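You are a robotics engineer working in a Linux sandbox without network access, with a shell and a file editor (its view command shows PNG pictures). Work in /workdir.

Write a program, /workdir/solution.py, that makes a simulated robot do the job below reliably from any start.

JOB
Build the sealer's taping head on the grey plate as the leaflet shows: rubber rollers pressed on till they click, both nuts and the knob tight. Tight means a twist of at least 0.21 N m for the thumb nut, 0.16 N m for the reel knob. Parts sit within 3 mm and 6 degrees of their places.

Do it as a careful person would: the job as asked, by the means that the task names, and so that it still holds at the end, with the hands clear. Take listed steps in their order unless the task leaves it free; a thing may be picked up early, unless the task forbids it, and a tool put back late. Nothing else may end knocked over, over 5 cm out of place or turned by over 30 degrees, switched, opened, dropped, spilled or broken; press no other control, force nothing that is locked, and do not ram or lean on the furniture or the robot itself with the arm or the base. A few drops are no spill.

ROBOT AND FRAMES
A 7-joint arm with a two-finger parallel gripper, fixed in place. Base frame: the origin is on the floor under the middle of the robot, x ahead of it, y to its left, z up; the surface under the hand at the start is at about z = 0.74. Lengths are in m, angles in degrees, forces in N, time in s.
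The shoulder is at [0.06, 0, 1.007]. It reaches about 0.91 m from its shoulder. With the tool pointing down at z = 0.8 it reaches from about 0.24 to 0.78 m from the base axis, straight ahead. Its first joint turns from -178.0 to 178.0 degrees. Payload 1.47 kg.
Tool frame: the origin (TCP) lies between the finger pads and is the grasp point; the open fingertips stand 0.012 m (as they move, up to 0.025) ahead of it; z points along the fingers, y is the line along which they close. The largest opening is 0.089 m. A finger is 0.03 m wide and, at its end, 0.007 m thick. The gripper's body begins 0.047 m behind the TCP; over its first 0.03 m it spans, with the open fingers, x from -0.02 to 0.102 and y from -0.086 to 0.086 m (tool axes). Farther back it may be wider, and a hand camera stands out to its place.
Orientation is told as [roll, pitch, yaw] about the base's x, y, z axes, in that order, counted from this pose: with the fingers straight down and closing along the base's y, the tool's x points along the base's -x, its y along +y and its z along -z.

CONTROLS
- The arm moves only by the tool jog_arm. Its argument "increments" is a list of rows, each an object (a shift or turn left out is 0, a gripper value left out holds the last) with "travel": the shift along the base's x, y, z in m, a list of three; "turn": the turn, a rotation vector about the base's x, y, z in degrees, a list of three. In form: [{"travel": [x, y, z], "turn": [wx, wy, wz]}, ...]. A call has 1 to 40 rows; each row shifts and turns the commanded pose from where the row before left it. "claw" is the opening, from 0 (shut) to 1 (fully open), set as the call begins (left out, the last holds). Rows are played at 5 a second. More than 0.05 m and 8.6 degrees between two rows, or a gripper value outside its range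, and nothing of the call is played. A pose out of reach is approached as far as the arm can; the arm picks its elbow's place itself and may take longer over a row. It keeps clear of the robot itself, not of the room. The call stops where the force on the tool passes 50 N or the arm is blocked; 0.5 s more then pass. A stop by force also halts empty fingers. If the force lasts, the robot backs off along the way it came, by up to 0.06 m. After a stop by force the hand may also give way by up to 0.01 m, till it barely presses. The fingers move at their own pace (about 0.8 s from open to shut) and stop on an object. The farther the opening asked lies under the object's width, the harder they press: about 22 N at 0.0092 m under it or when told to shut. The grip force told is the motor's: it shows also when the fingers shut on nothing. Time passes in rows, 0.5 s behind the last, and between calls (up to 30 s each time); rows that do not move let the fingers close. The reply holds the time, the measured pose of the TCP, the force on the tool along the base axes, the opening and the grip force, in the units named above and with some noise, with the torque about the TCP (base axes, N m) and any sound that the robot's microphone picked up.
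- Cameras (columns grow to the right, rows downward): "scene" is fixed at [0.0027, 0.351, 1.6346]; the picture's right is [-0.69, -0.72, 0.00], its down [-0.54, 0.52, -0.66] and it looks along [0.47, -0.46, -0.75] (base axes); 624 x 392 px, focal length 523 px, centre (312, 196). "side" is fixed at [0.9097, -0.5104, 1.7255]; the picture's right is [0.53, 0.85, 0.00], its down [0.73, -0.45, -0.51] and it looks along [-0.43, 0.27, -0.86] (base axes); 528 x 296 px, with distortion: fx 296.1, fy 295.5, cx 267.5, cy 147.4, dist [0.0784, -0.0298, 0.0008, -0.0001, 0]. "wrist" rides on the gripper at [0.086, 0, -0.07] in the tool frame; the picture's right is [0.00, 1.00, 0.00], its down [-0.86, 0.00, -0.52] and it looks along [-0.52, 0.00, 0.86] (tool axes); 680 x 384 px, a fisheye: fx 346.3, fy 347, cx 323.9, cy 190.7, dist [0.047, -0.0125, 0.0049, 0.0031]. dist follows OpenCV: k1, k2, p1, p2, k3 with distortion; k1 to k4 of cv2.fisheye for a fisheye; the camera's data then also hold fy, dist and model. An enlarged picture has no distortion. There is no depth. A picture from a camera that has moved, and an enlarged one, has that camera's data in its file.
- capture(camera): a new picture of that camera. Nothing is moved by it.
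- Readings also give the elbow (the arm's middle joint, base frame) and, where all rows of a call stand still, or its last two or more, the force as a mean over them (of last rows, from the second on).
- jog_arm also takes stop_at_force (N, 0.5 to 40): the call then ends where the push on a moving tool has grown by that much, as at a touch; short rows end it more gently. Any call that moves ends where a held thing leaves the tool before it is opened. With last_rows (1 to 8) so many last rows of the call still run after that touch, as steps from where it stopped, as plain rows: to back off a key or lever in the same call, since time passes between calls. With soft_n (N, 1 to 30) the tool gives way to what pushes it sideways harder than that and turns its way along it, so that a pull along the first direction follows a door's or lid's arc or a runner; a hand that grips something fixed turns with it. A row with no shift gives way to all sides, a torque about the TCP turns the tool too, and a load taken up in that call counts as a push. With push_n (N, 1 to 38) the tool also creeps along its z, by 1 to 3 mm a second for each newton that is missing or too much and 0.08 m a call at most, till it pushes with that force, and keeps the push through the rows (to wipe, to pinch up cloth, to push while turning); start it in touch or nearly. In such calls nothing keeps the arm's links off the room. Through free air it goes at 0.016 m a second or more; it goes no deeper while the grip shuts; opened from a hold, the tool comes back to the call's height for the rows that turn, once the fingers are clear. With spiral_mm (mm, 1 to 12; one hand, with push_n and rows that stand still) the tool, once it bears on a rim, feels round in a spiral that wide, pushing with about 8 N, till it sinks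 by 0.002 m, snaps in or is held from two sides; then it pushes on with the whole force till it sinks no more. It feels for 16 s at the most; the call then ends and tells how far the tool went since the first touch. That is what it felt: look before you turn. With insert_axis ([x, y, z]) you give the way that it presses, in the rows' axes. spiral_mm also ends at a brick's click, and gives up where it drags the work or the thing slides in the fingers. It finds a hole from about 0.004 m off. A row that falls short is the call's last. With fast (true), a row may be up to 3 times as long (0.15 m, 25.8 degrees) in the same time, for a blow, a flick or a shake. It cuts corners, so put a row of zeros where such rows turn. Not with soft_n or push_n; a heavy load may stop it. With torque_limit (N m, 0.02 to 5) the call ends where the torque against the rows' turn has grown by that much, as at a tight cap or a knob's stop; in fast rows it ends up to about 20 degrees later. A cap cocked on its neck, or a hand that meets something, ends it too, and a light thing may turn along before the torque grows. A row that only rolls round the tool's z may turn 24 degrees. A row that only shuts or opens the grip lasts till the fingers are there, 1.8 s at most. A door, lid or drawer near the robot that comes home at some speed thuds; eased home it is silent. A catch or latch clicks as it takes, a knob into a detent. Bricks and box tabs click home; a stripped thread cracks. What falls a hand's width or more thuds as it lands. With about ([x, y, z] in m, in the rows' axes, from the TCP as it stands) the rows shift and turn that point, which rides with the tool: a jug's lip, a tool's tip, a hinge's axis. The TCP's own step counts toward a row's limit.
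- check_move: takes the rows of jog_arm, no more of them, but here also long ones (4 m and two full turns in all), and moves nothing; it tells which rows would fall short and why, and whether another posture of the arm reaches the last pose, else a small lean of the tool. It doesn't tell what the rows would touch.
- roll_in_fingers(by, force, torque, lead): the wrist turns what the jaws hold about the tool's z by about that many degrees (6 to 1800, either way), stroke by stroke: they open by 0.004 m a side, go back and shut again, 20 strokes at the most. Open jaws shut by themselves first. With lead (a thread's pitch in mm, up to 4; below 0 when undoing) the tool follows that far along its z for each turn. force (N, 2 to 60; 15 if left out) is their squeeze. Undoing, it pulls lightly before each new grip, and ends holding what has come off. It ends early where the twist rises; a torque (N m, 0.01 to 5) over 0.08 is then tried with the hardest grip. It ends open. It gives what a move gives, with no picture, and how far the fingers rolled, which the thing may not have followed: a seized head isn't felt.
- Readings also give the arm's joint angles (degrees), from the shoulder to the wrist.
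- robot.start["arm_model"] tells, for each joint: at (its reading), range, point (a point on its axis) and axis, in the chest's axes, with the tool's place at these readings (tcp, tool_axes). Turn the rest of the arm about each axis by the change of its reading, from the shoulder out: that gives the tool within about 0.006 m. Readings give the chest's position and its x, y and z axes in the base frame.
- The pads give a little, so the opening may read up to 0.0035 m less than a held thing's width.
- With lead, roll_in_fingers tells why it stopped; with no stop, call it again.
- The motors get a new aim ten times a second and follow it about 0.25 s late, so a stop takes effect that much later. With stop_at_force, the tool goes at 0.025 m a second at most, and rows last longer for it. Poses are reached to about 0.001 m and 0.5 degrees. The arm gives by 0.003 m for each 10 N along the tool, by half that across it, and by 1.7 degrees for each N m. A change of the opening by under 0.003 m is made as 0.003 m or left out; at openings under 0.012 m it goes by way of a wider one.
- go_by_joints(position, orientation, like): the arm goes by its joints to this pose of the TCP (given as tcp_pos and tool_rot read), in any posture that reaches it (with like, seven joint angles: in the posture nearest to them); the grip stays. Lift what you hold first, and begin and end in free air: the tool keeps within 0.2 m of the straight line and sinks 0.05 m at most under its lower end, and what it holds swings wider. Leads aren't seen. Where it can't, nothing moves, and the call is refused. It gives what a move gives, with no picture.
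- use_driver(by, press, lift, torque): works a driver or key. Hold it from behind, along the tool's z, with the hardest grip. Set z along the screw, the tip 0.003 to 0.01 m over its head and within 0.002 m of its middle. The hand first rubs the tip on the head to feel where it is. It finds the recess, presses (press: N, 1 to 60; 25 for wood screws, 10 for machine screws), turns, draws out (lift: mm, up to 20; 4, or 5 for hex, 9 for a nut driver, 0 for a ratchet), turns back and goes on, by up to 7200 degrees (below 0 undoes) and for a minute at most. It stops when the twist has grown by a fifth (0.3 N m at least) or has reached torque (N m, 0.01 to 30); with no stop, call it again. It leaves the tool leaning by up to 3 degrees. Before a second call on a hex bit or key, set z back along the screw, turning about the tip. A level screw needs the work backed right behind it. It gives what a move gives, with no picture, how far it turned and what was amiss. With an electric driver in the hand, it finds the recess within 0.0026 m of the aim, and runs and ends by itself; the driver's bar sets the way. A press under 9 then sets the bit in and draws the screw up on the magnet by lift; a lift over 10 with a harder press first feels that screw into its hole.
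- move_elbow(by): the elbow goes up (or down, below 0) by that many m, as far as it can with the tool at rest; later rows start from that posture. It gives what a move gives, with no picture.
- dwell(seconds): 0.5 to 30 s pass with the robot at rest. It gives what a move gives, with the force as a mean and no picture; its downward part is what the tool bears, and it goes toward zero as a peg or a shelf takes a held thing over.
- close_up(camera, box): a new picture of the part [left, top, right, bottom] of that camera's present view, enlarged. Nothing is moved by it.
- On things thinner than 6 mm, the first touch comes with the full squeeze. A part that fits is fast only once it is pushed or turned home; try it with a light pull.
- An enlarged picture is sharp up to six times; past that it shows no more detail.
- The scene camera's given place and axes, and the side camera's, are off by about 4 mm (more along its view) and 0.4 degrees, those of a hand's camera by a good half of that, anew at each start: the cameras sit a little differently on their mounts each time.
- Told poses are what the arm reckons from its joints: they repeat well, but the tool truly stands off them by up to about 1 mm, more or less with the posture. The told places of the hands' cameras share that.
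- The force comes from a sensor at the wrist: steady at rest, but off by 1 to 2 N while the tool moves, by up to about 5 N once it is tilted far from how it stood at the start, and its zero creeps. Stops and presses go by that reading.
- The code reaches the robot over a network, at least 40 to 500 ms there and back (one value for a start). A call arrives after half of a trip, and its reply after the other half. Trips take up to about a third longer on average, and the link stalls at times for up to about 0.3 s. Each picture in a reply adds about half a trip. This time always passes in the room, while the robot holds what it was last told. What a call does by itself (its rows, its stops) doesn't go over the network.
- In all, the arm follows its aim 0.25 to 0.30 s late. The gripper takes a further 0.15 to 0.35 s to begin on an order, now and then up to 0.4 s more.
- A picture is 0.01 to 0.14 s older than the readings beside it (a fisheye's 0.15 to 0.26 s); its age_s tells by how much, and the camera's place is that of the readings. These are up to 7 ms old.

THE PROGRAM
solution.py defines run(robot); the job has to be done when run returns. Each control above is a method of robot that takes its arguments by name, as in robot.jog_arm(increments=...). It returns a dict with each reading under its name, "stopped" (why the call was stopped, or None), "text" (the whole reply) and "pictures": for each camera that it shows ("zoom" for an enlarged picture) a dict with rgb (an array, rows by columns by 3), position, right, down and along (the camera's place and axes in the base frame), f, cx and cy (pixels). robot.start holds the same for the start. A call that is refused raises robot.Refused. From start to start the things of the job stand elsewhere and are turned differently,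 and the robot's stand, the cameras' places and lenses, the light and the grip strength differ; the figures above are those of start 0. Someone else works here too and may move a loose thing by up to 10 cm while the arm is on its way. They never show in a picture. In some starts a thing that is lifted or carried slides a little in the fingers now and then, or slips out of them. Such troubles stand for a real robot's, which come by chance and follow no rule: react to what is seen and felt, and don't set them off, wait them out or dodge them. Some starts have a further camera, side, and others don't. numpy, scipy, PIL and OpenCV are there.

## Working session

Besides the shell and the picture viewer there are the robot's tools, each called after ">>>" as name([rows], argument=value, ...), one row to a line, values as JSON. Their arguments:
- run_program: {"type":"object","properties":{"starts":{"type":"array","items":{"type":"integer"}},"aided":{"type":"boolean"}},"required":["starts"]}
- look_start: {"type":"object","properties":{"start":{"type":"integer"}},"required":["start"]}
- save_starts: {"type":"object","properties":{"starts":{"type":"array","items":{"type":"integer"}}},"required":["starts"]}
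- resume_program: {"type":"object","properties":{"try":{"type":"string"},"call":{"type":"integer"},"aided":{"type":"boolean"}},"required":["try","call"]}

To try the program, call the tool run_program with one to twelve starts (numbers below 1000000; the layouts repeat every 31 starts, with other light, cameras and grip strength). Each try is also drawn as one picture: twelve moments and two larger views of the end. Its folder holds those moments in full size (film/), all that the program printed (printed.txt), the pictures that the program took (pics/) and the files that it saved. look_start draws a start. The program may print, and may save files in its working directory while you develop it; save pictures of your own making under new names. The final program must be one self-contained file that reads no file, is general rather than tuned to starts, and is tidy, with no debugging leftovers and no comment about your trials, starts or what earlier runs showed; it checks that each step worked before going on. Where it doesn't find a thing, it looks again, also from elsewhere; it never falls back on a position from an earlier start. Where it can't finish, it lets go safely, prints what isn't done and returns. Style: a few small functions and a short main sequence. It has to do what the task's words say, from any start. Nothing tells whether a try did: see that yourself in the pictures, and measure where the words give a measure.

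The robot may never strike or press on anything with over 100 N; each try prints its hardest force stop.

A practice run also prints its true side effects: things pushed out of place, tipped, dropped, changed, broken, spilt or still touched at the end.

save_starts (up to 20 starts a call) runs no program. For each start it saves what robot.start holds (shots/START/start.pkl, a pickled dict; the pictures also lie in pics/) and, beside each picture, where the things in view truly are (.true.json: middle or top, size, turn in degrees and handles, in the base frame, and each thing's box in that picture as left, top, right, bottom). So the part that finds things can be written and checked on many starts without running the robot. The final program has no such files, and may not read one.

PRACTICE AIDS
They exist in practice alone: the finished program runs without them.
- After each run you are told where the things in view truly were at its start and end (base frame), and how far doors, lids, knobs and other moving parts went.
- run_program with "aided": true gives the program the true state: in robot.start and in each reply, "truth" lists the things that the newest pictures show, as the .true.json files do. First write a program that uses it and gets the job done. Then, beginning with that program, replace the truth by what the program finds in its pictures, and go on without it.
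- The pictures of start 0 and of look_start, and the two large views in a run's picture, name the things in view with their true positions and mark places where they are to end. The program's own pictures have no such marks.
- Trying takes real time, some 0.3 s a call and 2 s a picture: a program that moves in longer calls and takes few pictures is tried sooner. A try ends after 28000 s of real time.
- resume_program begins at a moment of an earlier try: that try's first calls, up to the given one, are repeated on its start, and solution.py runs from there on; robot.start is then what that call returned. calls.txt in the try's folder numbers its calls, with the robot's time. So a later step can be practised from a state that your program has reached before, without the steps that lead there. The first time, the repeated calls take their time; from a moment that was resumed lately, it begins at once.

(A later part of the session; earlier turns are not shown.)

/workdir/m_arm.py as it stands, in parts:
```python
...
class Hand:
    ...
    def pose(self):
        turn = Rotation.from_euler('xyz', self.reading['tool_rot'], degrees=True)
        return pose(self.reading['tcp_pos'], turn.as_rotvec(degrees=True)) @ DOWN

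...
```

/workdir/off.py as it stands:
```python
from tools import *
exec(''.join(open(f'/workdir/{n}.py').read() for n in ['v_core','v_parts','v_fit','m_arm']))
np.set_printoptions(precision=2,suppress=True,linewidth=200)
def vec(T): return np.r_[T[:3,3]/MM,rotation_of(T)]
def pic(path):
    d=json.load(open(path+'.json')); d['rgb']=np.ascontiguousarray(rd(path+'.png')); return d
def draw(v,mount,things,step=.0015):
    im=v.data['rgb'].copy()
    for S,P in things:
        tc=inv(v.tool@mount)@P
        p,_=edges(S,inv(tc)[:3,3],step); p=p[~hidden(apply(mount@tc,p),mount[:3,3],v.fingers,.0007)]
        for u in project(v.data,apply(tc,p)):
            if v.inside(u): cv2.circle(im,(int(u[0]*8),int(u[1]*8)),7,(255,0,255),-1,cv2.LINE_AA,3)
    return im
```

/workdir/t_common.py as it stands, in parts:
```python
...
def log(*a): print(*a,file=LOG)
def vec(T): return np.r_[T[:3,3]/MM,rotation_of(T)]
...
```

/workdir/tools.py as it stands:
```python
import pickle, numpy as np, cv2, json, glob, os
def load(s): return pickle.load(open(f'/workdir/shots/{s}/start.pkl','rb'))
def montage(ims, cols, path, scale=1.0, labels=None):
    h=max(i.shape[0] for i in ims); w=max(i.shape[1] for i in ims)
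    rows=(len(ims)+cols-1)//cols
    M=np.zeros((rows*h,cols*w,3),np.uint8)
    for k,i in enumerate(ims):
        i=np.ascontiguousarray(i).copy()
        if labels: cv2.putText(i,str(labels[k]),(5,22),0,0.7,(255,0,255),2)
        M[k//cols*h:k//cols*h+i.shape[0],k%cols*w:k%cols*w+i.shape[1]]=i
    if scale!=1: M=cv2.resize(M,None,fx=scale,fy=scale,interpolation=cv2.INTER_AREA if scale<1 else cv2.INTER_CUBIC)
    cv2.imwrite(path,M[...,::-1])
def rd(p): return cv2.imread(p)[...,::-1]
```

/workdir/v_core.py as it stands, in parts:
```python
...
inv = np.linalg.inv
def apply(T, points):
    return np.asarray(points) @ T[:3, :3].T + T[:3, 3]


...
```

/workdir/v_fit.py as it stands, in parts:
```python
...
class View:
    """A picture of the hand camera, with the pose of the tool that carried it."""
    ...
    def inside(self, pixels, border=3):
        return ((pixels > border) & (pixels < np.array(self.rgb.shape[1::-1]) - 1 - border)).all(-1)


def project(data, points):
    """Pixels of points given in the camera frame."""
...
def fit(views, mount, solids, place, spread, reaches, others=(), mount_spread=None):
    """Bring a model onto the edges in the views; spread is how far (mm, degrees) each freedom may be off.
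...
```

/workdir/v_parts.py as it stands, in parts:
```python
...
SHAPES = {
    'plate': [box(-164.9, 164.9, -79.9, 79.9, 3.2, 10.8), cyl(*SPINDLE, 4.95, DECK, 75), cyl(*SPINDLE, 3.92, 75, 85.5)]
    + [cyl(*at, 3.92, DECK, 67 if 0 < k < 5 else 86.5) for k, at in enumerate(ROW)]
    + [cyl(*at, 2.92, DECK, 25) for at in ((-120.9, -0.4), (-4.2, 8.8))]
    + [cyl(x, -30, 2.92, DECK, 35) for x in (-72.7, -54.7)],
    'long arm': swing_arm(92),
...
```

>>> run_program(starts=[63,65,68,70,71,73,77,81])

```text
start 63: the program ran to its end; ended at 58 s after 45 calls; force stops 0; side effects: none; picture: runs/015_start63/film.png
truly, at the start (base frame, m): taping head plate middle [0.475, 0.295, 0.784], turned -49.0 degrees; long swing arm middle [0.157, 0.563, 0.77], turned 126.0 degrees; short swing arm middle [0.123, 0.457, 0.77], turned 124.0 degrees; knurled roller middle [0.262, 0.473, 0.767], turned 148.0 degrees; guide roller middle [0.334, 0.546, 0.775], turned -81.0 degrees; spacer tube middle [0.576, 0.391, 0.769], turned 117.0 degrees; spacer tube middle [0.191, 0.421, 0.769], turned -45.0 degrees; wiping brush middle [0.271, 0.406, 0.764], turned -124.0 degrees; cover plate middle [0.399, 0.17, 0.748], turned -42.0 degrees; reel hub middle [0.763, 0.298, 0.772], turned -45.0 degrees; parcel tape roll middle [0.667, 0.054, 0.764], turned -59.0 degrees; rubber roller middle [0.455, 0.551, 0.757], turned -80.0 degrees; rubber roller middle [0.06, 0.535, 0.757], turned 9.0 degrees; thumb nut middle [0.835, -0.039, 0.747], turned 124.0 degrees; thumb nut middle [0.723, 0.166, 0.747], turned -6.0 degrees; reel knob middle [0.753, -0.027, 0.75], turned 84.0 degrees
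truly, at the end (base frame, m): taping head plate middle [0.475, 0.295, 0.784], turned -49.0 degrees; long swing arm middle [0.157, 0.563, 0.77], turned 126.0 degrees; short swing arm middle [0.123, 0.457, 0.77], turned 124.0 degrees; knurled roller middle [0.262, 0.473, 0.767], turned 148.0 degrees; guide roller middle [0.334, 0.546, 0.775], turned -81.0 degrees; spacer tube middle [0.576, 0.391, 0.769], turned 117.0 degrees; spacer tube middle [0.191, 0.421, 0.769], turned -45.0 degrees; wiping brush middle [0.271, 0.406, 0.764], turned -124.0 degrees; cover plate middle [0.399, 0.17, 0.748], turned -42.0 degrees; reel hub middle [0.763, 0.298, 0.772], turned -45.0 degrees; parcel tape roll middle [0.667, 0.054, 0.764], turned -59.0 degrees; rubber roller middle [0.455, 0.551, 0.757], turned -80.0 degrees; rubber roller middle [0.06, 0.535, 0.757], turned 9.0 degrees; thumb nut middle [0.835, -0.039, 0.747], turned 124.0 degrees; thumb nut middle [0.723, 0.166, 0.747], turned -6.0 degrees; reel knob middle [0.753, -0.027, 0.75], turned 84.0 degrees

start 65: the program ran to its end; ended at 45 s after 45 calls; force stops 0; side effects: none; picture: runs/015_start65/film.png
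truly, at the start (base frame, m): taping head plate middle [0.488, -0.238, 0.784], turned -94.0 degrees; long swing arm middle [0.472, 0.309, 0.77], turned 37.0 degrees; short swing arm middle [0.295, 0.127, 0.77], turned -108.0 degrees; knurled roller middle [0.379, 0.019, 0.767], turned -10.0 degrees; guide roller middle [0.58, 0.042, 0.775], turned 117.0 degrees; spacer tube middle [0.442, 0.032, 0.769], turned 78.0 degrees; spacer tube middle [0.536, 0.236, 0.769], turned 174.0 degrees; wiping brush middle [0.631, -0.044, 0.764], turned 60.0 degrees; cover plate middle [0.325, -0.131, 0.748], turned -98.0 degrees; reel hub middle [0.485, -0.492, 0.772], turned 168.0 degrees; parcel tape roll middle [0.539, -0.69, 0.764], turned -24.0 degrees; rubber roller middle [0.365, 0.087, 0.757], turned 122.0 degrees; rubber roller middle [0.653, -0.148, 0.757], turned 27.0 degrees; thumb nut middle [0.412, -0.694, 0.747], turned 32.0 degrees; thumb nut middle [0.332, -0.454, 0.747], turned 6.0 degrees; reel knob middle [0.35, -0.579, 0.75], turned -125.0 degrees
truly, at the end (base frame, m): taping head plate middle [0.488, -0.238, 0.784], turned -94.0 degrees; long swing arm middle [0.472, 0.309, 0.77], turned 37.0 degrees; short swing arm middle [0.295, 0.127, 0.77], turned -108.0 degrees; knurled roller middle [0.379, 0.019, 0.767], turned -10.0 degrees; guide roller middle [0.58, 0.042, 0.775], turned 117.0 degrees; spacer tube middle [0.442, 0.032, 0.769], turned 78.0 degrees; spacer tube middle [0.536, 0.236, 0.769], turned 174.0 degrees; wiping brush middle [0.631, -0.044, 0.764], turned 60.0 degrees; cover plate middle [0.325, -0.131, 0.748], turned -98.0 degrees; reel hub middle [0.485, -0.492, 0.772], turned 168.0 degrees; parcel tape roll middle [0.539, -0.69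, 0.764], turned -24.0 degrees; rubber roller middle [0.365, 0.087, 0.757], turned 122.0 degrees; rubber roller middle [0.653, -0.148, 0.757], turned 27.0 degrees; thumb nut middle [0.332, -0.454, 0.747], turned 6.0 degrees; reel knob middle [0.35, -0.579, 0.75], turned -125.0 degrees

start 68: the program ran to its end; ended at 38 s after 45 calls; force stops 0; side effects: none; picture: runs/015_start68/film.png
truly, at the start (base frame, m): taping head plate middle [0.431, -0.21, 0.784], turned -91.0 degrees; long swing arm middle [0.296, 0.092, 0.77], turned -58.0 degrees; short swing arm middle [0.282, 0.3, 0.77], turned 44.0 degrees; knurled roller middle [0.582, -0.01, 0.767], turned -130.0 degrees; guide roller middle [0.409, 0.265, 0.767], turned -67.0 degrees; spacer tube middle [0.371, 0.043, 0.769], turned 104.0 degrees; spacer tube middle [0.573, -0.245, 0.769], turned -145.0 degrees; wiping brush middle [0.275, -0.049, 0.764], turned 17.0 degrees; cover plate middle [0.297, -0.21, 0.748], turned -85.0 degrees; reel hub middle [0.451, -0.474, 0.772], turned -130.0 degrees; parcel tape roll middle [0.423, -0.648, 0.764], turned -113.0 degrees; rubber roller middle [0.503, 0.132, 0.765], turned -70.0 degrees; rubber roller middle [0.607, 0.091, 0.757], turned 123.0 degrees; thumb nut middle [0.551, -0.321, 0.747], turned -153.0 degrees; thumb nut middle [0.298, -0.515, 0.747], turned 98.0 degrees; reel knob middle [0.275, -0.402, 0.75], turned -41.0 degrees
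truly, at the end (base frame, m): taping head plate middle [0.431, -0.21, 0.784], turned -91.0 degrees; long swing arm middle [0.296, 0.092, 0.77], turned -58.0 degrees; short swing arm middle [0.282, 0.3, 0.77], turned 44.0 degrees; knurled roller middle [0.582, -0.01, 0.767], turned -130.0 degrees; guide roller middle [0.409, 0.265, 0.767], turned -67.0 degrees; spacer tube middle [0.371, 0.043, 0.769], turned 104.0 degrees; spacer tube middle [0.573, -0.245, 0.769], turned -145.0 degrees; wiping brush middle [0.275, -0.049, 0.764], turned 17.0 degrees; cover plate middle [0.297, -0.21, 0.748], turned -85.0 degrees; reel hub middle [0.451, -0.474, 0.772], turned -130.0 degrees; parcel tape roll middle [0.423, -0.648, 0.764], turned -113.0 degrees; rubber roller middle [0.503, 0.132, 0.765], turned -70.0 degrees; rubber roller middle [0.607, 0.091, 0.757], turned 123.0 degrees; thumb nut middle [0.551, -0.321, 0.747], turned -153.0 degrees; thumb nut middle [0.298, -0.515, 0.747], turned 98.0 degrees; reel knob middle [0.275, -0.402, 0.75], turned -41.0 degrees

start 70: the program ran to its end; ended at 48 s after 45 calls; force stops 0; side effects: none; picture: runs/015_start70/film.png
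truly, at the start (base frame, m): taping head plate middle [0.533, 0.352, 0.784], turned -61.0 degrees; long swing arm middle [0.292, 0.811, 0.77], turned 100.0 degrees; short swing arm middle [0.098, 0.489, 0.77], turned 98.0 degrees; knurled roller middle [0.211, 0.369, 0.767], turned -172.0 degrees; guide roller middle [0.184, 0.59, 0.767], turned -40.0 degrees; spacer tube middle [0.115, 0.398, 0.769], turned 150.0 degrees; spacer tube middle [0.372, 0.612, 0.777], turned -14.0 degrees; wiping brush middle [0.3, 0.429, 0.764], turned 70.0 degrees; cover plate middle [0.378, 0.23, 0.748], turned 153.0 degrees; reel hub middle [0.659, 0.118, 0.772], turned 144.0 degrees; parcel tape roll middle [0.868, 0.032, 0.764], turned -53.0 degrees; rubber roller middle [0.413, 0.702, 0.757], turned -100.0 degrees; rubber roller middle [0.206, 0.752, 0.757], turned -89.0 degrees; thumb nut middle [0.72, 0.211, 0.747], turned -114.0 degrees; thumb nut middle [0.525, 0.127, 0.747], turned -163.0 degrees; reel knob middle [0.549, 0.037, 0.75], turned -137.0 degrees
truly, at the end (base frame, m): taping head plate middle [0.533, 0.352, 0.784], turned -61.0 degrees; long swing arm middle [0.292, 0.811, 0.77], turned 100.0 degrees; short swing arm middle [0.098, 0.489, 0.77], turned 98.0 degrees; knurled roller middle [0.211, 0.369, 0.767], turned -172.0 degrees; guide roller middle [0.184, 0.59, 0.767], turned -40.0 degrees; spacer tube middle [0.115, 0.398, 0.769], turned 150.0 degrees; spacer tube middle [0.372, 0.612, 0.777], turned -14.0 degrees; wiping brush middle [0.3, 0.429, 0.764], turned 70.0 degrees; cover plate middle [0.378, 0.23, 0.748], turned 153.0 degrees; reel hub middle [0.659, 0.118, 0.772], turned 144.0 degrees; parcel tape roll middle [0.868, 0.032, 0.764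], turned -53.0 degrees; rubber roller middle [0.413, 0.702, 0.757], turned -100.0 degrees; rubber roller middle [0.206, 0.752, 0.757], turned -89.0 degrees; thumb nut middle [0.72, 0.211, 0.747], turned -114.0 degrees; thumb nut middle [0.525, 0.127, 0.747], turned -163.0 degrees; reel knob middle [0.549, 0.037, 0.75], turned -137.0 degrees

start 71: the program ran to its end; ended at 57 s after 45 calls; force stops 0; side effects: none; picture: runs/015_start71/film.png
truly, at the start (base frame, m): taping head plate middle [0.542, 0.196, 0.784], turned -48.0 degrees; long swing arm middle [0.281, 0.295, 0.77], turned 16.0 degrees; short swing arm middle [0.147, 0.501, 0.77], turned -136.0 degrees; knurled roller middle [0.397, 0.58, 0.751], turned -43.0 degrees; guide roller middle [0.308, 0.496, 0.775], turned 69.0 degrees; spacer tube middle [0.279, 0.634, 0.769], turned -140.0 degrees; spacer tube middle [0.612, 0.325, 0.769], turned 38.0 degrees; wiping brush middle [0.206, 0.348, 0.764], turned -61.0 degrees; cover plate middle [0.438, 0.116, 0.748], turned -46.0 degrees; reel hub middle [0.814, 0.09, 0.772], turned 145.0 degrees; parcel tape roll middle [0.758, -0.056, 0.764], turned 20.0 degrees; rubber roller middle [0.537, 0.489, 0.757], turned 132.0 degrees; rubber roller middle [0.288, 0.174, 0.757], turned -53.0 degrees; thumb nut middle [0.667, -0.124, 0.747], turned 34.0 degrees; thumb nut middle [0.87, -0.169, 0.747], turned -11.0 degrees; reel knob middle [0.598, -0.052, 0.75], turned 71.0 degrees
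truly, at the end (base frame, m): taping head plate middle [0.542, 0.196, 0.784], turned -48.0 degrees; long swing arm middle [0.281, 0.295, 0.77], turned 16.0 degrees; short swing arm middle [0.147, 0.501, 0.77], turned -136.0 degrees; knurled roller middle [0.397, 0.58, 0.751], turned -43.0 degrees; guide roller middle [0.308, 0.496, 0.775], turned 69.0 degrees; spacer tube middle [0.279, 0.634, 0.769], turned -140.0 degrees; spacer tube middle [0.612, 0.325, 0.769], turned 38.0 degrees; wiping brush middle [0.206, 0.348, 0.764], turned -61.0 degrees; cover plate middle [0.438, 0.116, 0.748], turned -46.0 degrees; reel hub middle [0.814, 0.09, 0.772], turned 145.0 degrees; parcel tape roll middle [0.758, -0.056, 0.764], turned 20.0 degrees; rubber roller middle [0.537, 0.489, 0.757], turned 132.0 degrees; rubber roller middle [0.288, 0.174, 0.757], turned -53.0 degrees; thumb nut middle [0.667, -0.124, 0.747], turned 34.0 degrees; thumb nut middle [0.87, -0.169, 0.747], turned -11.0 degrees; reel knob middle [0.598, -0.052, 0.75], turned 71.0 degrees

start 73: the program ran to its end; ended at 45 s after 45 calls; force stops 0; side effects: none; picture: runs/015_start73/film.png
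truly, at the start (base frame, m): taping head plate middle [0.538, -0.127, 0.784], turned -85.0 degrees; long swing arm middle [0.354, 0.322, 0.77], turned 5.0 degrees; short swing arm middle [0.394, 0.242, 0.77], turned -128.0 degrees; knurled roller middle [0.288, 0.071, 0.767], turned 110.0 degrees; guide roller middle [0.441, 0.187, 0.75], turned -87.0 degrees; spacer tube middle [0.407, 0.052, 0.769], turned 88.0 degrees; spacer tube middle [0.505, 0.061, 0.754], turned 174.0 degrees; wiping brush middle [0.353, 0.06, 0.764], turned -42.0 degrees; cover plate middle [0.362, -0.167, 0.748], turned 90.0 degrees; reel hub middle [0.587, -0.394, 0.772], turned -95.0 degrees; parcel tape roll middle [0.603, -0.523, 0.764], turned 90.0 degrees; rubber roller middle [0.654, 0.126, 0.757], turned -149.0 degrees; rubber roller middle [0.67, 0.305, 0.757], turned -110.0 degrees; thumb nut middle [0.378, -0.472, 0.747], turned -106.0 degrees; thumb nut middle [0.498, -0.365, 0.747], turned -166.0 degrees; reel knob middle [0.436, -0.582, 0.75], turned -75.0 degrees
truly, at the end (base frame, m): taping head plate middle [0.538, -0.127, 0.784], turned -85.0 degrees; long swing arm middle [0.354, 0.322, 0.77], turned 5.0 degrees; short swing arm middle [0.394, 0.242, 0.77], turned -128.0 degrees; knurled roller middle [0.288, 0.071, 0.767], turned 110.0 degrees; guide roller middle [0.441, 0.187, 0.75], turned -87.0 degrees; spacer tube middle [0.407, 0.052, 0.769], turned 88.0 degrees; spacer tube middle [0.505, 0.061, 0.754], turned 174.0 degrees; wiping brush middle [0.353, 0.06, 0.764], turned -42.0 degrees; cover plate middle [0.362, -0.167, 0.748], turned 90.0 degrees; reel hub middle [0.587, -0.394, 0.772], turned -95.0 degrees; parcel tape roll middle [0.603, -0.523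, 0.764], turned 90.0 degrees; rubber roller middle [0.654, 0.126, 0.757], turned -149.0 degrees; rubber roller middle [0.67, 0.305, 0.757], turned -110.0 degrees; thumb nut middle [0.378, -0.472, 0.747], turned -106.0 degrees; thumb nut middle [0.498, -0.365, 0.747], turned -166.0 degrees; reel knob middle [0.436, -0.582, 0.75], turned -75.0 degrees

start 77: the program ran to its end; ended at 46 s after 45 calls; force stops 0; side effects: none; picture: runs/015_start77/film.png
truly, at the start (base frame, m): taping head plate middle [0.539, 0.161, 0.784], turned 133.0 degrees; long swing arm middle [0.261, 0.602, 0.77], turned 134.0 degrees; short swing arm middle [0.293, 0.272, 0.77], turned 147.0 degrees; knurled roller middle [0.554, 0.331, 0.767], turned 53.0 degrees; guide roller middle [0.17, 0.446, 0.767], turned -179.0 degrees; spacer tube middle [0.454, 0.522, 0.748], turned -46.0 degrees; spacer tube middle [0.632, 0.263, 0.769], turned 41.0 degrees; wiping brush middle [0.231, 0.391, 0.764], turned -122.0 degrees; cover plate middle [0.712, 0.266, 0.748], turned -40.0 degrees; reel hub middle [0.797, -0.002, 0.772], turned -62.0 degrees; parcel tape roll middle [0.926, -0.096, 0.764], turned 71.0 degrees; rubber roller middle [0.369, 0.462, 0.765], turned 175.0 degrees; rubber roller middle [0.385, 0.091, 0.757], turned 168.0 degrees; thumb nut middle [0.619, -0.117, 0.747], turned 122.0 degrees; thumb nut middle [0.858, 0.18, 0.747], turned 55.0 degrees; reel knob middle [0.7, -0.085, 0.75], turned 173.0 degrees
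truly, at the end (base frame, m): taping head plate middle [0.539, 0.161, 0.784], turned 133.0 degrees; long swing arm middle [0.261, 0.602, 0.77], turned 134.0 degrees; short swing arm middle [0.293, 0.272, 0.77], turned 147.0 degrees; knurled roller middle [0.554, 0.331, 0.767], turned 53.0 degrees; guide roller middle [0.17, 0.446, 0.767], turned -179.0 degrees; spacer tube middle [0.454, 0.522, 0.748], turned -46.0 degrees; spacer tube middle [0.632, 0.263, 0.769], turned 41.0 degrees; wiping brush middle [0.231, 0.391, 0.764], turned -122.0 degrees; cover plate middle [0.712, 0.266, 0.748], turned -40.0 degrees; reel hub middle [0.797, -0.002, 0.772], turned -62.0 degrees; parcel tape roll middle [0.926, -0.096, 0.764], turned 71.0 degrees; rubber roller middle [0.369, 0.462, 0.765], turned 175.0 degrees; rubber roller middle [0.385, 0.091, 0.757], turned 168.0 degrees; thumb nut middle [0.619, -0.117, 0.747], turned 122.0 degrees; thumb nut middle [0.858, 0.18, 0.747], turned 55.0 degrees; reel knob middle [0.7, -0.085, 0.75], turned 173.0 degrees

start 81: the program ran to its end; ended at 40 s after 45 calls; force stops 0; side effects: none; picture: runs/015_start81/film.png
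truly, at the start (base frame, m): taping head plate middle [0.524, 0.209, 0.784], turned 144.0 degrees; long swing arm middle [0.214, 0.433, 0.77], turned 95.0 degrees; short swing arm middle [0.214, 0.612, 0.77], turned 69.0 degrees; knurled roller middle [0.068, 0.463, 0.767], turned 149.0 degrees; guide roller middle [0.433, 0.487, 0.775], turned -22.0 degrees; spacer tube middle [0.26, 0.221, 0.769], turned 38.0 degrees; spacer tube middle [0.497, 0.461, 0.769], turned -175.0 degrees; wiping brush middle [0.458, 0.536, 0.764], turned -70.0 degrees; cover plate middle [0.44, 0.084, 0.748], turned -46.0 degrees; reel hub middle [0.72, 0.024, 0.772], turned -53.0 degrees; parcel tape roll middle [0.929, -0.061, 0.764], turned -109.0 degrees; rubber roller middle [0.307, 0.331, 0.757], turned -26.0 degrees; rubber roller middle [0.597, 0.364, 0.757], turned 94.0 degrees; thumb nut middle [0.7, 0.232, 0.747], turned -127.0 degrees; thumb nut middle [0.917, 0.13, 0.747], turned 107.0 degrees; reel knob middle [0.723, -0.105, 0.75], turned 39.0 degrees
truly, at the end (base frame, m): taping head plate middle [0.524, 0.209, 0.784], turned 144.0 degrees; long swing arm middle [0.214, 0.433, 0.77], turned 95.0 degrees; short swing arm middle [0.214, 0.612, 0.77], turned 69.0 degrees; knurled roller middle [0.068, 0.463, 0.767], turned 149.0 degrees; guide roller middle [0.433, 0.487, 0.775], turned -22.0 degrees; spacer tube middle [0.26, 0.221, 0.769], turned 38.0 degrees; spacer tube middle [0.497, 0.461, 0.769], turned -175.0 degrees; wiping brush middle [0.458, 0.536, 0.764], turned -70.0 degrees; cover plate middle [0.44, 0.084, 0.748], turned -46.0 degrees; reel hub middle [0.72, 0.024, 0.772], turned -53.0 degrees; parcel tape roll middle [0.929, -0.061, 0.764], turned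 -109.0 degrees; rubber roller middle [0.307, 0.331, 0.757], turned -26.0 degrees; rubber roller middle [0.597, 0.364, 0.757], turned 94.0 degrees; thumb nut middle [0.7, 0.232, 0.747], turned -127.0 degrees; thumb nut middle [0.917, 0.13, 0.747], turned 107.0 degrees; reel knob middle [0.723, -0.105, 0.75], turned 39.0 degrees
```

```bash
cd /workdir
sed -n 1,8p runs/015_start63/log.txt | cut -c1-200; cat >> off.py <<'E'
def survey(n):
    M,L=pickle.load(open(glob.glob(f'/workdir/runs/*_start{n}/log.pkl')[-1],'rb')); return M,[View(*l) for l in L]
def ortho(views,M,z,lo,hi,res):
    x,y=np.meshgrid(np.arange(lo[0],hi[0],res),np.arange(hi[1],lo[1],-res)); P=np.dstack([x,y,x*0+z])
    out=np.zeros((*x.shape,3),np.uint8); best=np.full(x.shape,1e9)
    for v in views:
        C=v.tool@M; u=project(v.data,apply(inv(C),P)); d=np.linalg.norm(P-C[:3,3],axis=2)+np.where(v.inside(u)&(u[...,1]<245),0,1e9)
        im=cv2.remap(v.data['rgb'],u.astype(np.float32),None,cv2.INTER_LINEAR); m=d<best; out[m]=im[m]; best[m]=d[m]
    return out
E
python3 - <<'E'
from off import *
ims=[]
for n in (63,65,68,70,71,73,77,81):
    M,V=survey(n); left=n in (65,68,73)
    ims.append(ortho(V,M,.745,(0,-.8 if left else -.25),(1.1,.5 if left else 1.05),.0022))
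montage(ims,4,'tmp/a.png',1,(63,65,68,70,71,73,77,81))
E
```

```text
    fly |  | F [-0.1, -0.5, -0.5] T [0.08, -0.04, 0.02] w 0.0888 0.1 z 1.06 | []
[ -80.74   11.53    0.     89.01   19.91   83.04 -101.78] [-77.8, 11.6, -3.2, 88.9, 20.3, 83.2, -102.0] [ 0.4   0.17  0.04 -0.03 -0.2   0.09]
    fly |  | F [0.0, -0.6, -0.1] T [0.09, -0.01, 0.02] w 0.0888 0.0 z 1.0599 | []
[ -68.74   11.53    0.     89.02   19.91   83.05 -101.78] [-70.3, 11.5, 1.8, 89.0, 19.5, 83.0, -101.5] [-0.07 -0.13  0.08  0.    0.   -0.  ]
    fly |  | F [0.2, -0.5, -0.1] T [0.07, 0.02, 0.03] w 0.0888 0.1 z 1.0596 | []
[ -56.74   11.53    0.     89.02   19.91   83.05 -101.78] [-56.3, 11.7, -0.8, 88.8, 20.1, 83.3, -102.2] [-1.36 -0.22 -0.18  0.13  0.1  -0.09]
    fly |  | F [0.1, -0.4, 0.1] T [0.06, 0.02, 0.02] w 0.0888 0.0 z 1.0595 | []
[ -44.74   11.53    0.     89.02   19.91   83.05 -101.78] [-44.3, 11.5, -0.6, 89.1, 19.9, 83.0, -101.9] [-1.33  0.08 -0.06 -0.1  -0.2  -0.  ]
```

View /workdir/tmp/a.png

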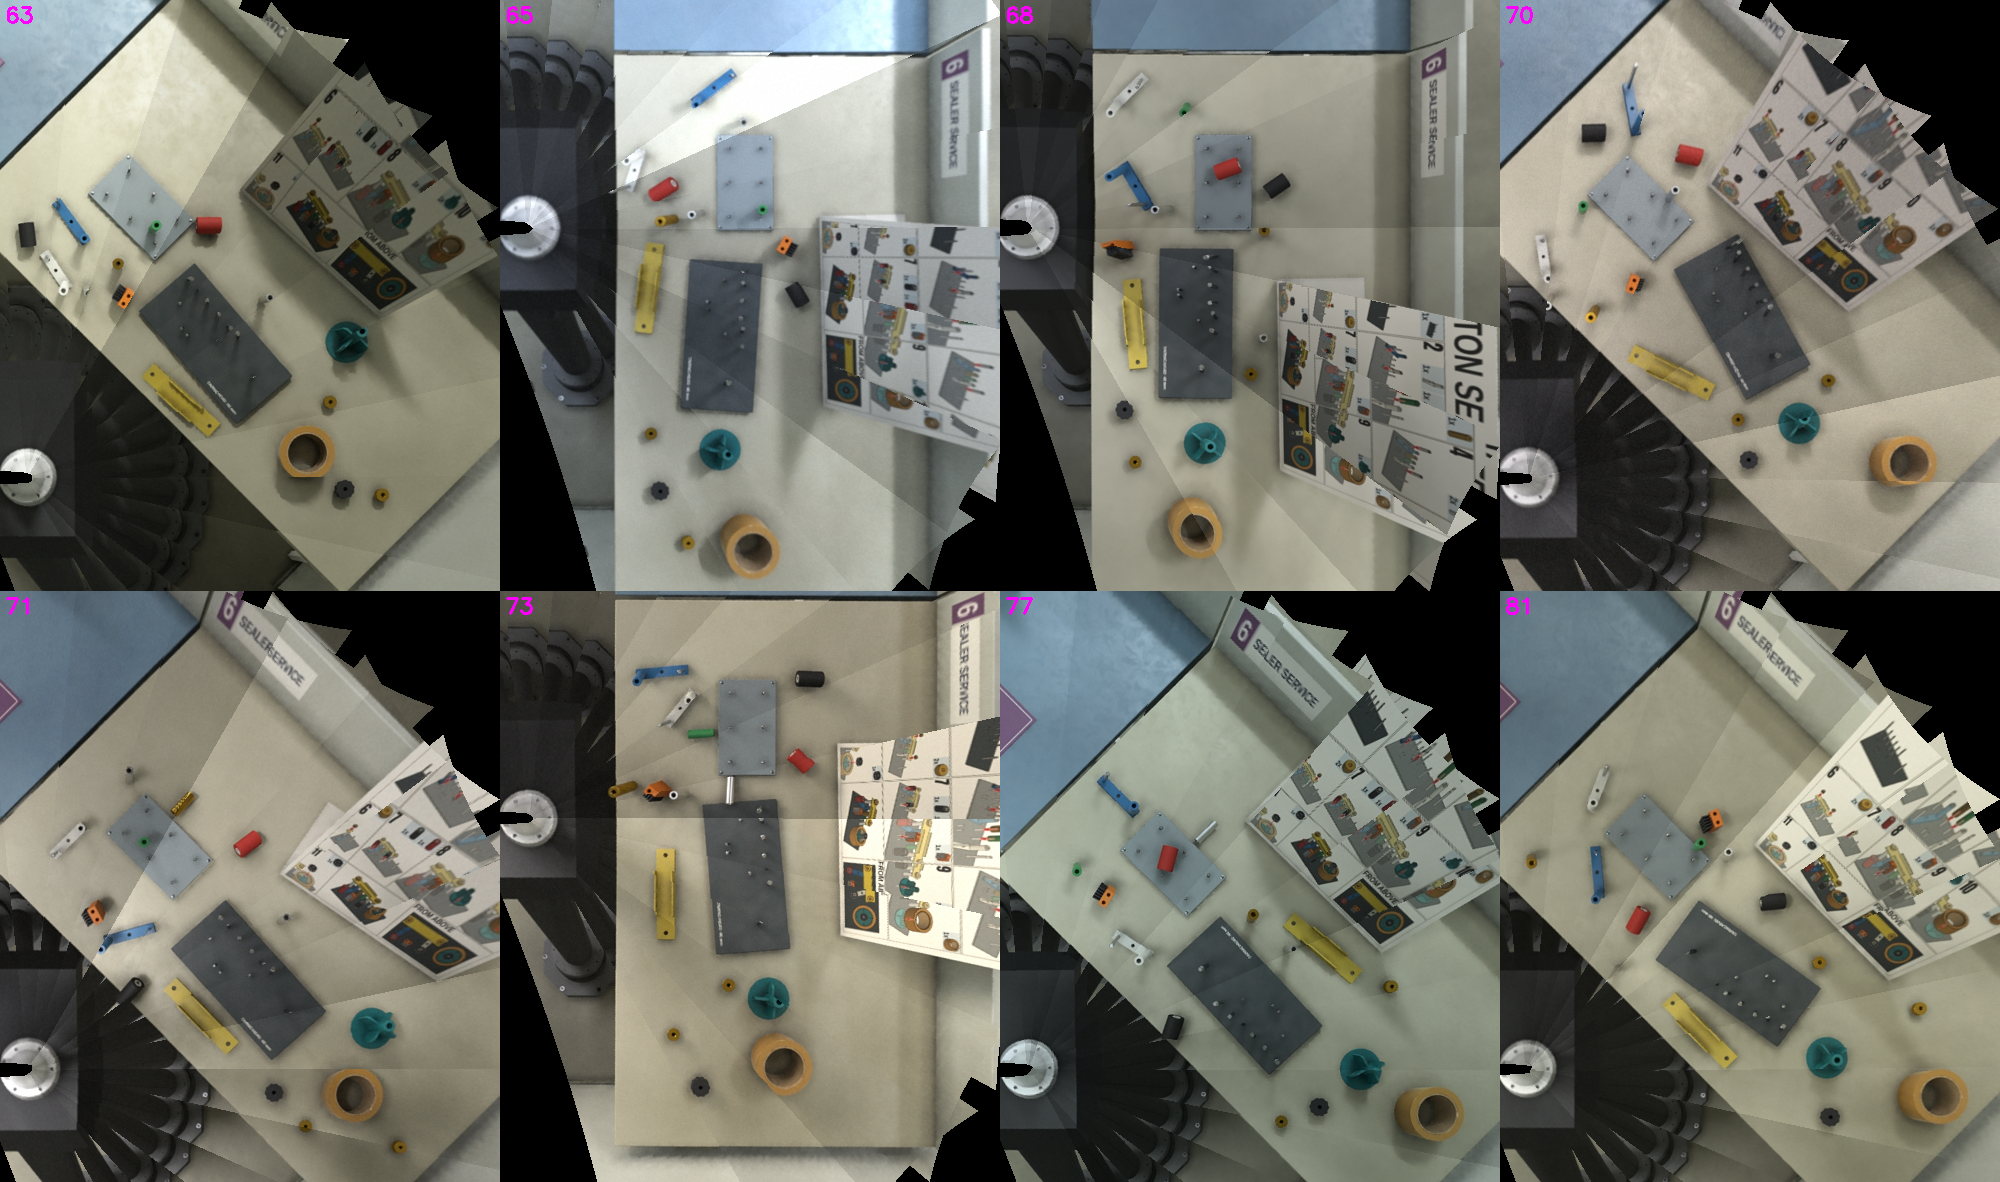

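```bash
cd /workdir && python3 - <<'E'
from off import *
M,V=survey(73)
ims=[V[i].data['rgb'] for i in (5,6,8,10,11,12)]+[load(k)['pictures']['scene']['rgb'] for k in (6,10,40)]
montage(ims,3,'tmp/a.png',.9)
E
```

```text
(no output)
```

View /workdir/tmp/a.png

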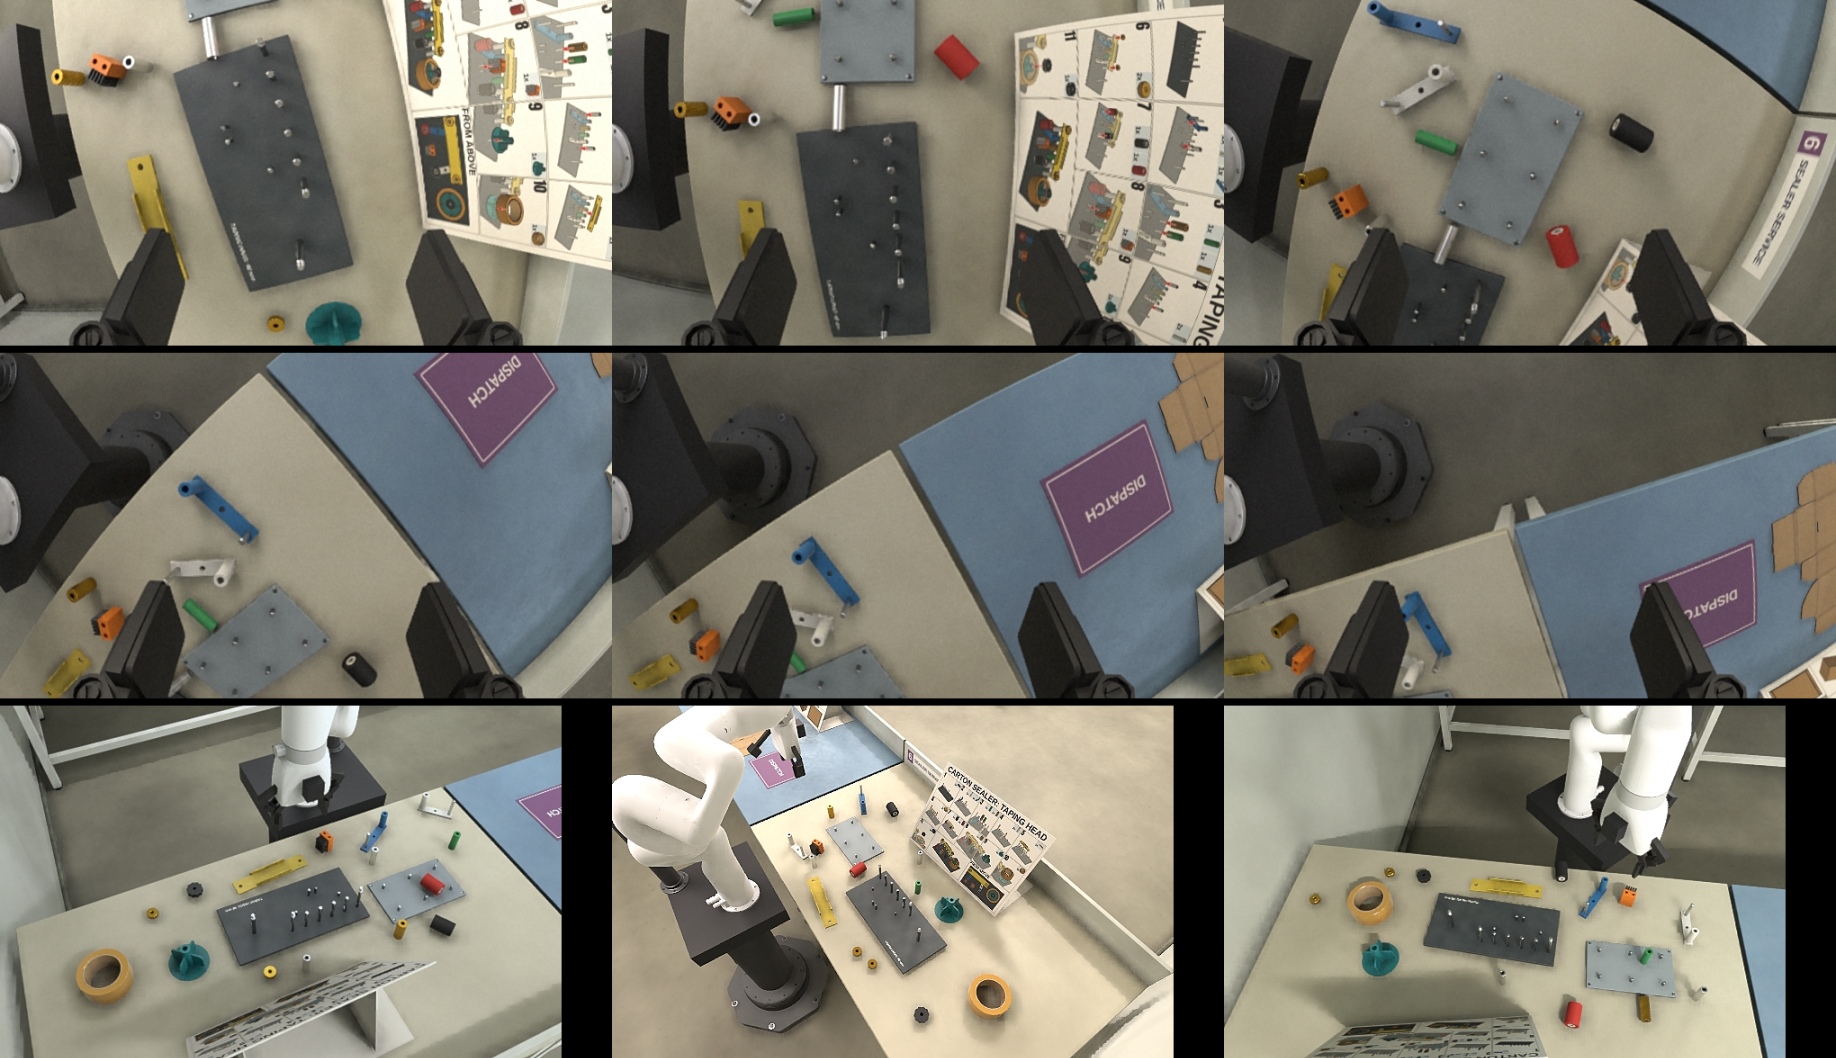

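```bash
cd /workdir && python3 - <<'E'
from dims import *
M0,V=survey(73)
P,M,sh=fit(V[2:9],M0,SHAPES['plate'],pose((.538,-.127,.74),(0,0,-85)),(5,5,.01,.05,.05,2),(8,5,3,2,1.5,1,1),mount_spread=(3,3,4,.3,.3,.3))
print(vec(P),vec(inv(M0)@M),sh)
def rectify(v,T,lo,hi,res):
    x,y=np.meshgrid(np.arange(lo[0],hi[0],res),np.arange(hi[1],lo[1],-res)); Q=apply(T,np.dstack([x,y,x*0]))
    return cv2.remap(v.data['rgb'],project(v.data,apply(inv(v.tool@M),Q)).astype(np.float32),None,cv2.INTER_LINEAR)
best=[]
for tilt in range(60,82,2):
  for dx in np.arange(-.02,.021,.004):
    T=pose((.744+dx,-.048,.74),(0,0,-90))@pose(turn=(tilt,0,0))
    a,b=[rectify(V[i],T,(-.05,.02),(.05,.2),.002).astype(float).mean(2).ravel() for i in (5,6)]
    best.append((np.corrcoef(a,b)[0,1],tilt,dx))
best.sort(reverse=True); print(best[:4]); _,tilt,dx=best[0]
T=pose((.744+dx,-.048,.74),(0,0,-90))@pose(turn=(tilt,0,0))
ims=[rectify(V[i],T,(-.25,-.03),(.25,.35),.0008) for i in (4,5,6,7)]
B=pose((.545,.2,.748),(0,0,-90)); ims+=[rectify(V[i],B,(-.125,-.095),(.125,.095),.0004) for i in (7,8)]
montage(ims,3,'tmp/a.png',1)
E
```

```text
[ 541.14 -127.55  740.     -0.02   -0.04  -85.29] [ 1.5   0.62  4.98  0.03 -0.15 -0.18] 0.4698764809679859
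[(np.float64(0.9434192509332587), 60, np.float64(-0.004)), (np.float64(0.9291026810314571), 62, np.float64(0.0)), (np.float64(0.9236233862035103), 62, np.float64(0.004)), (np.float64(0.9191957409999185), 60, np.float64(0.0))]
```

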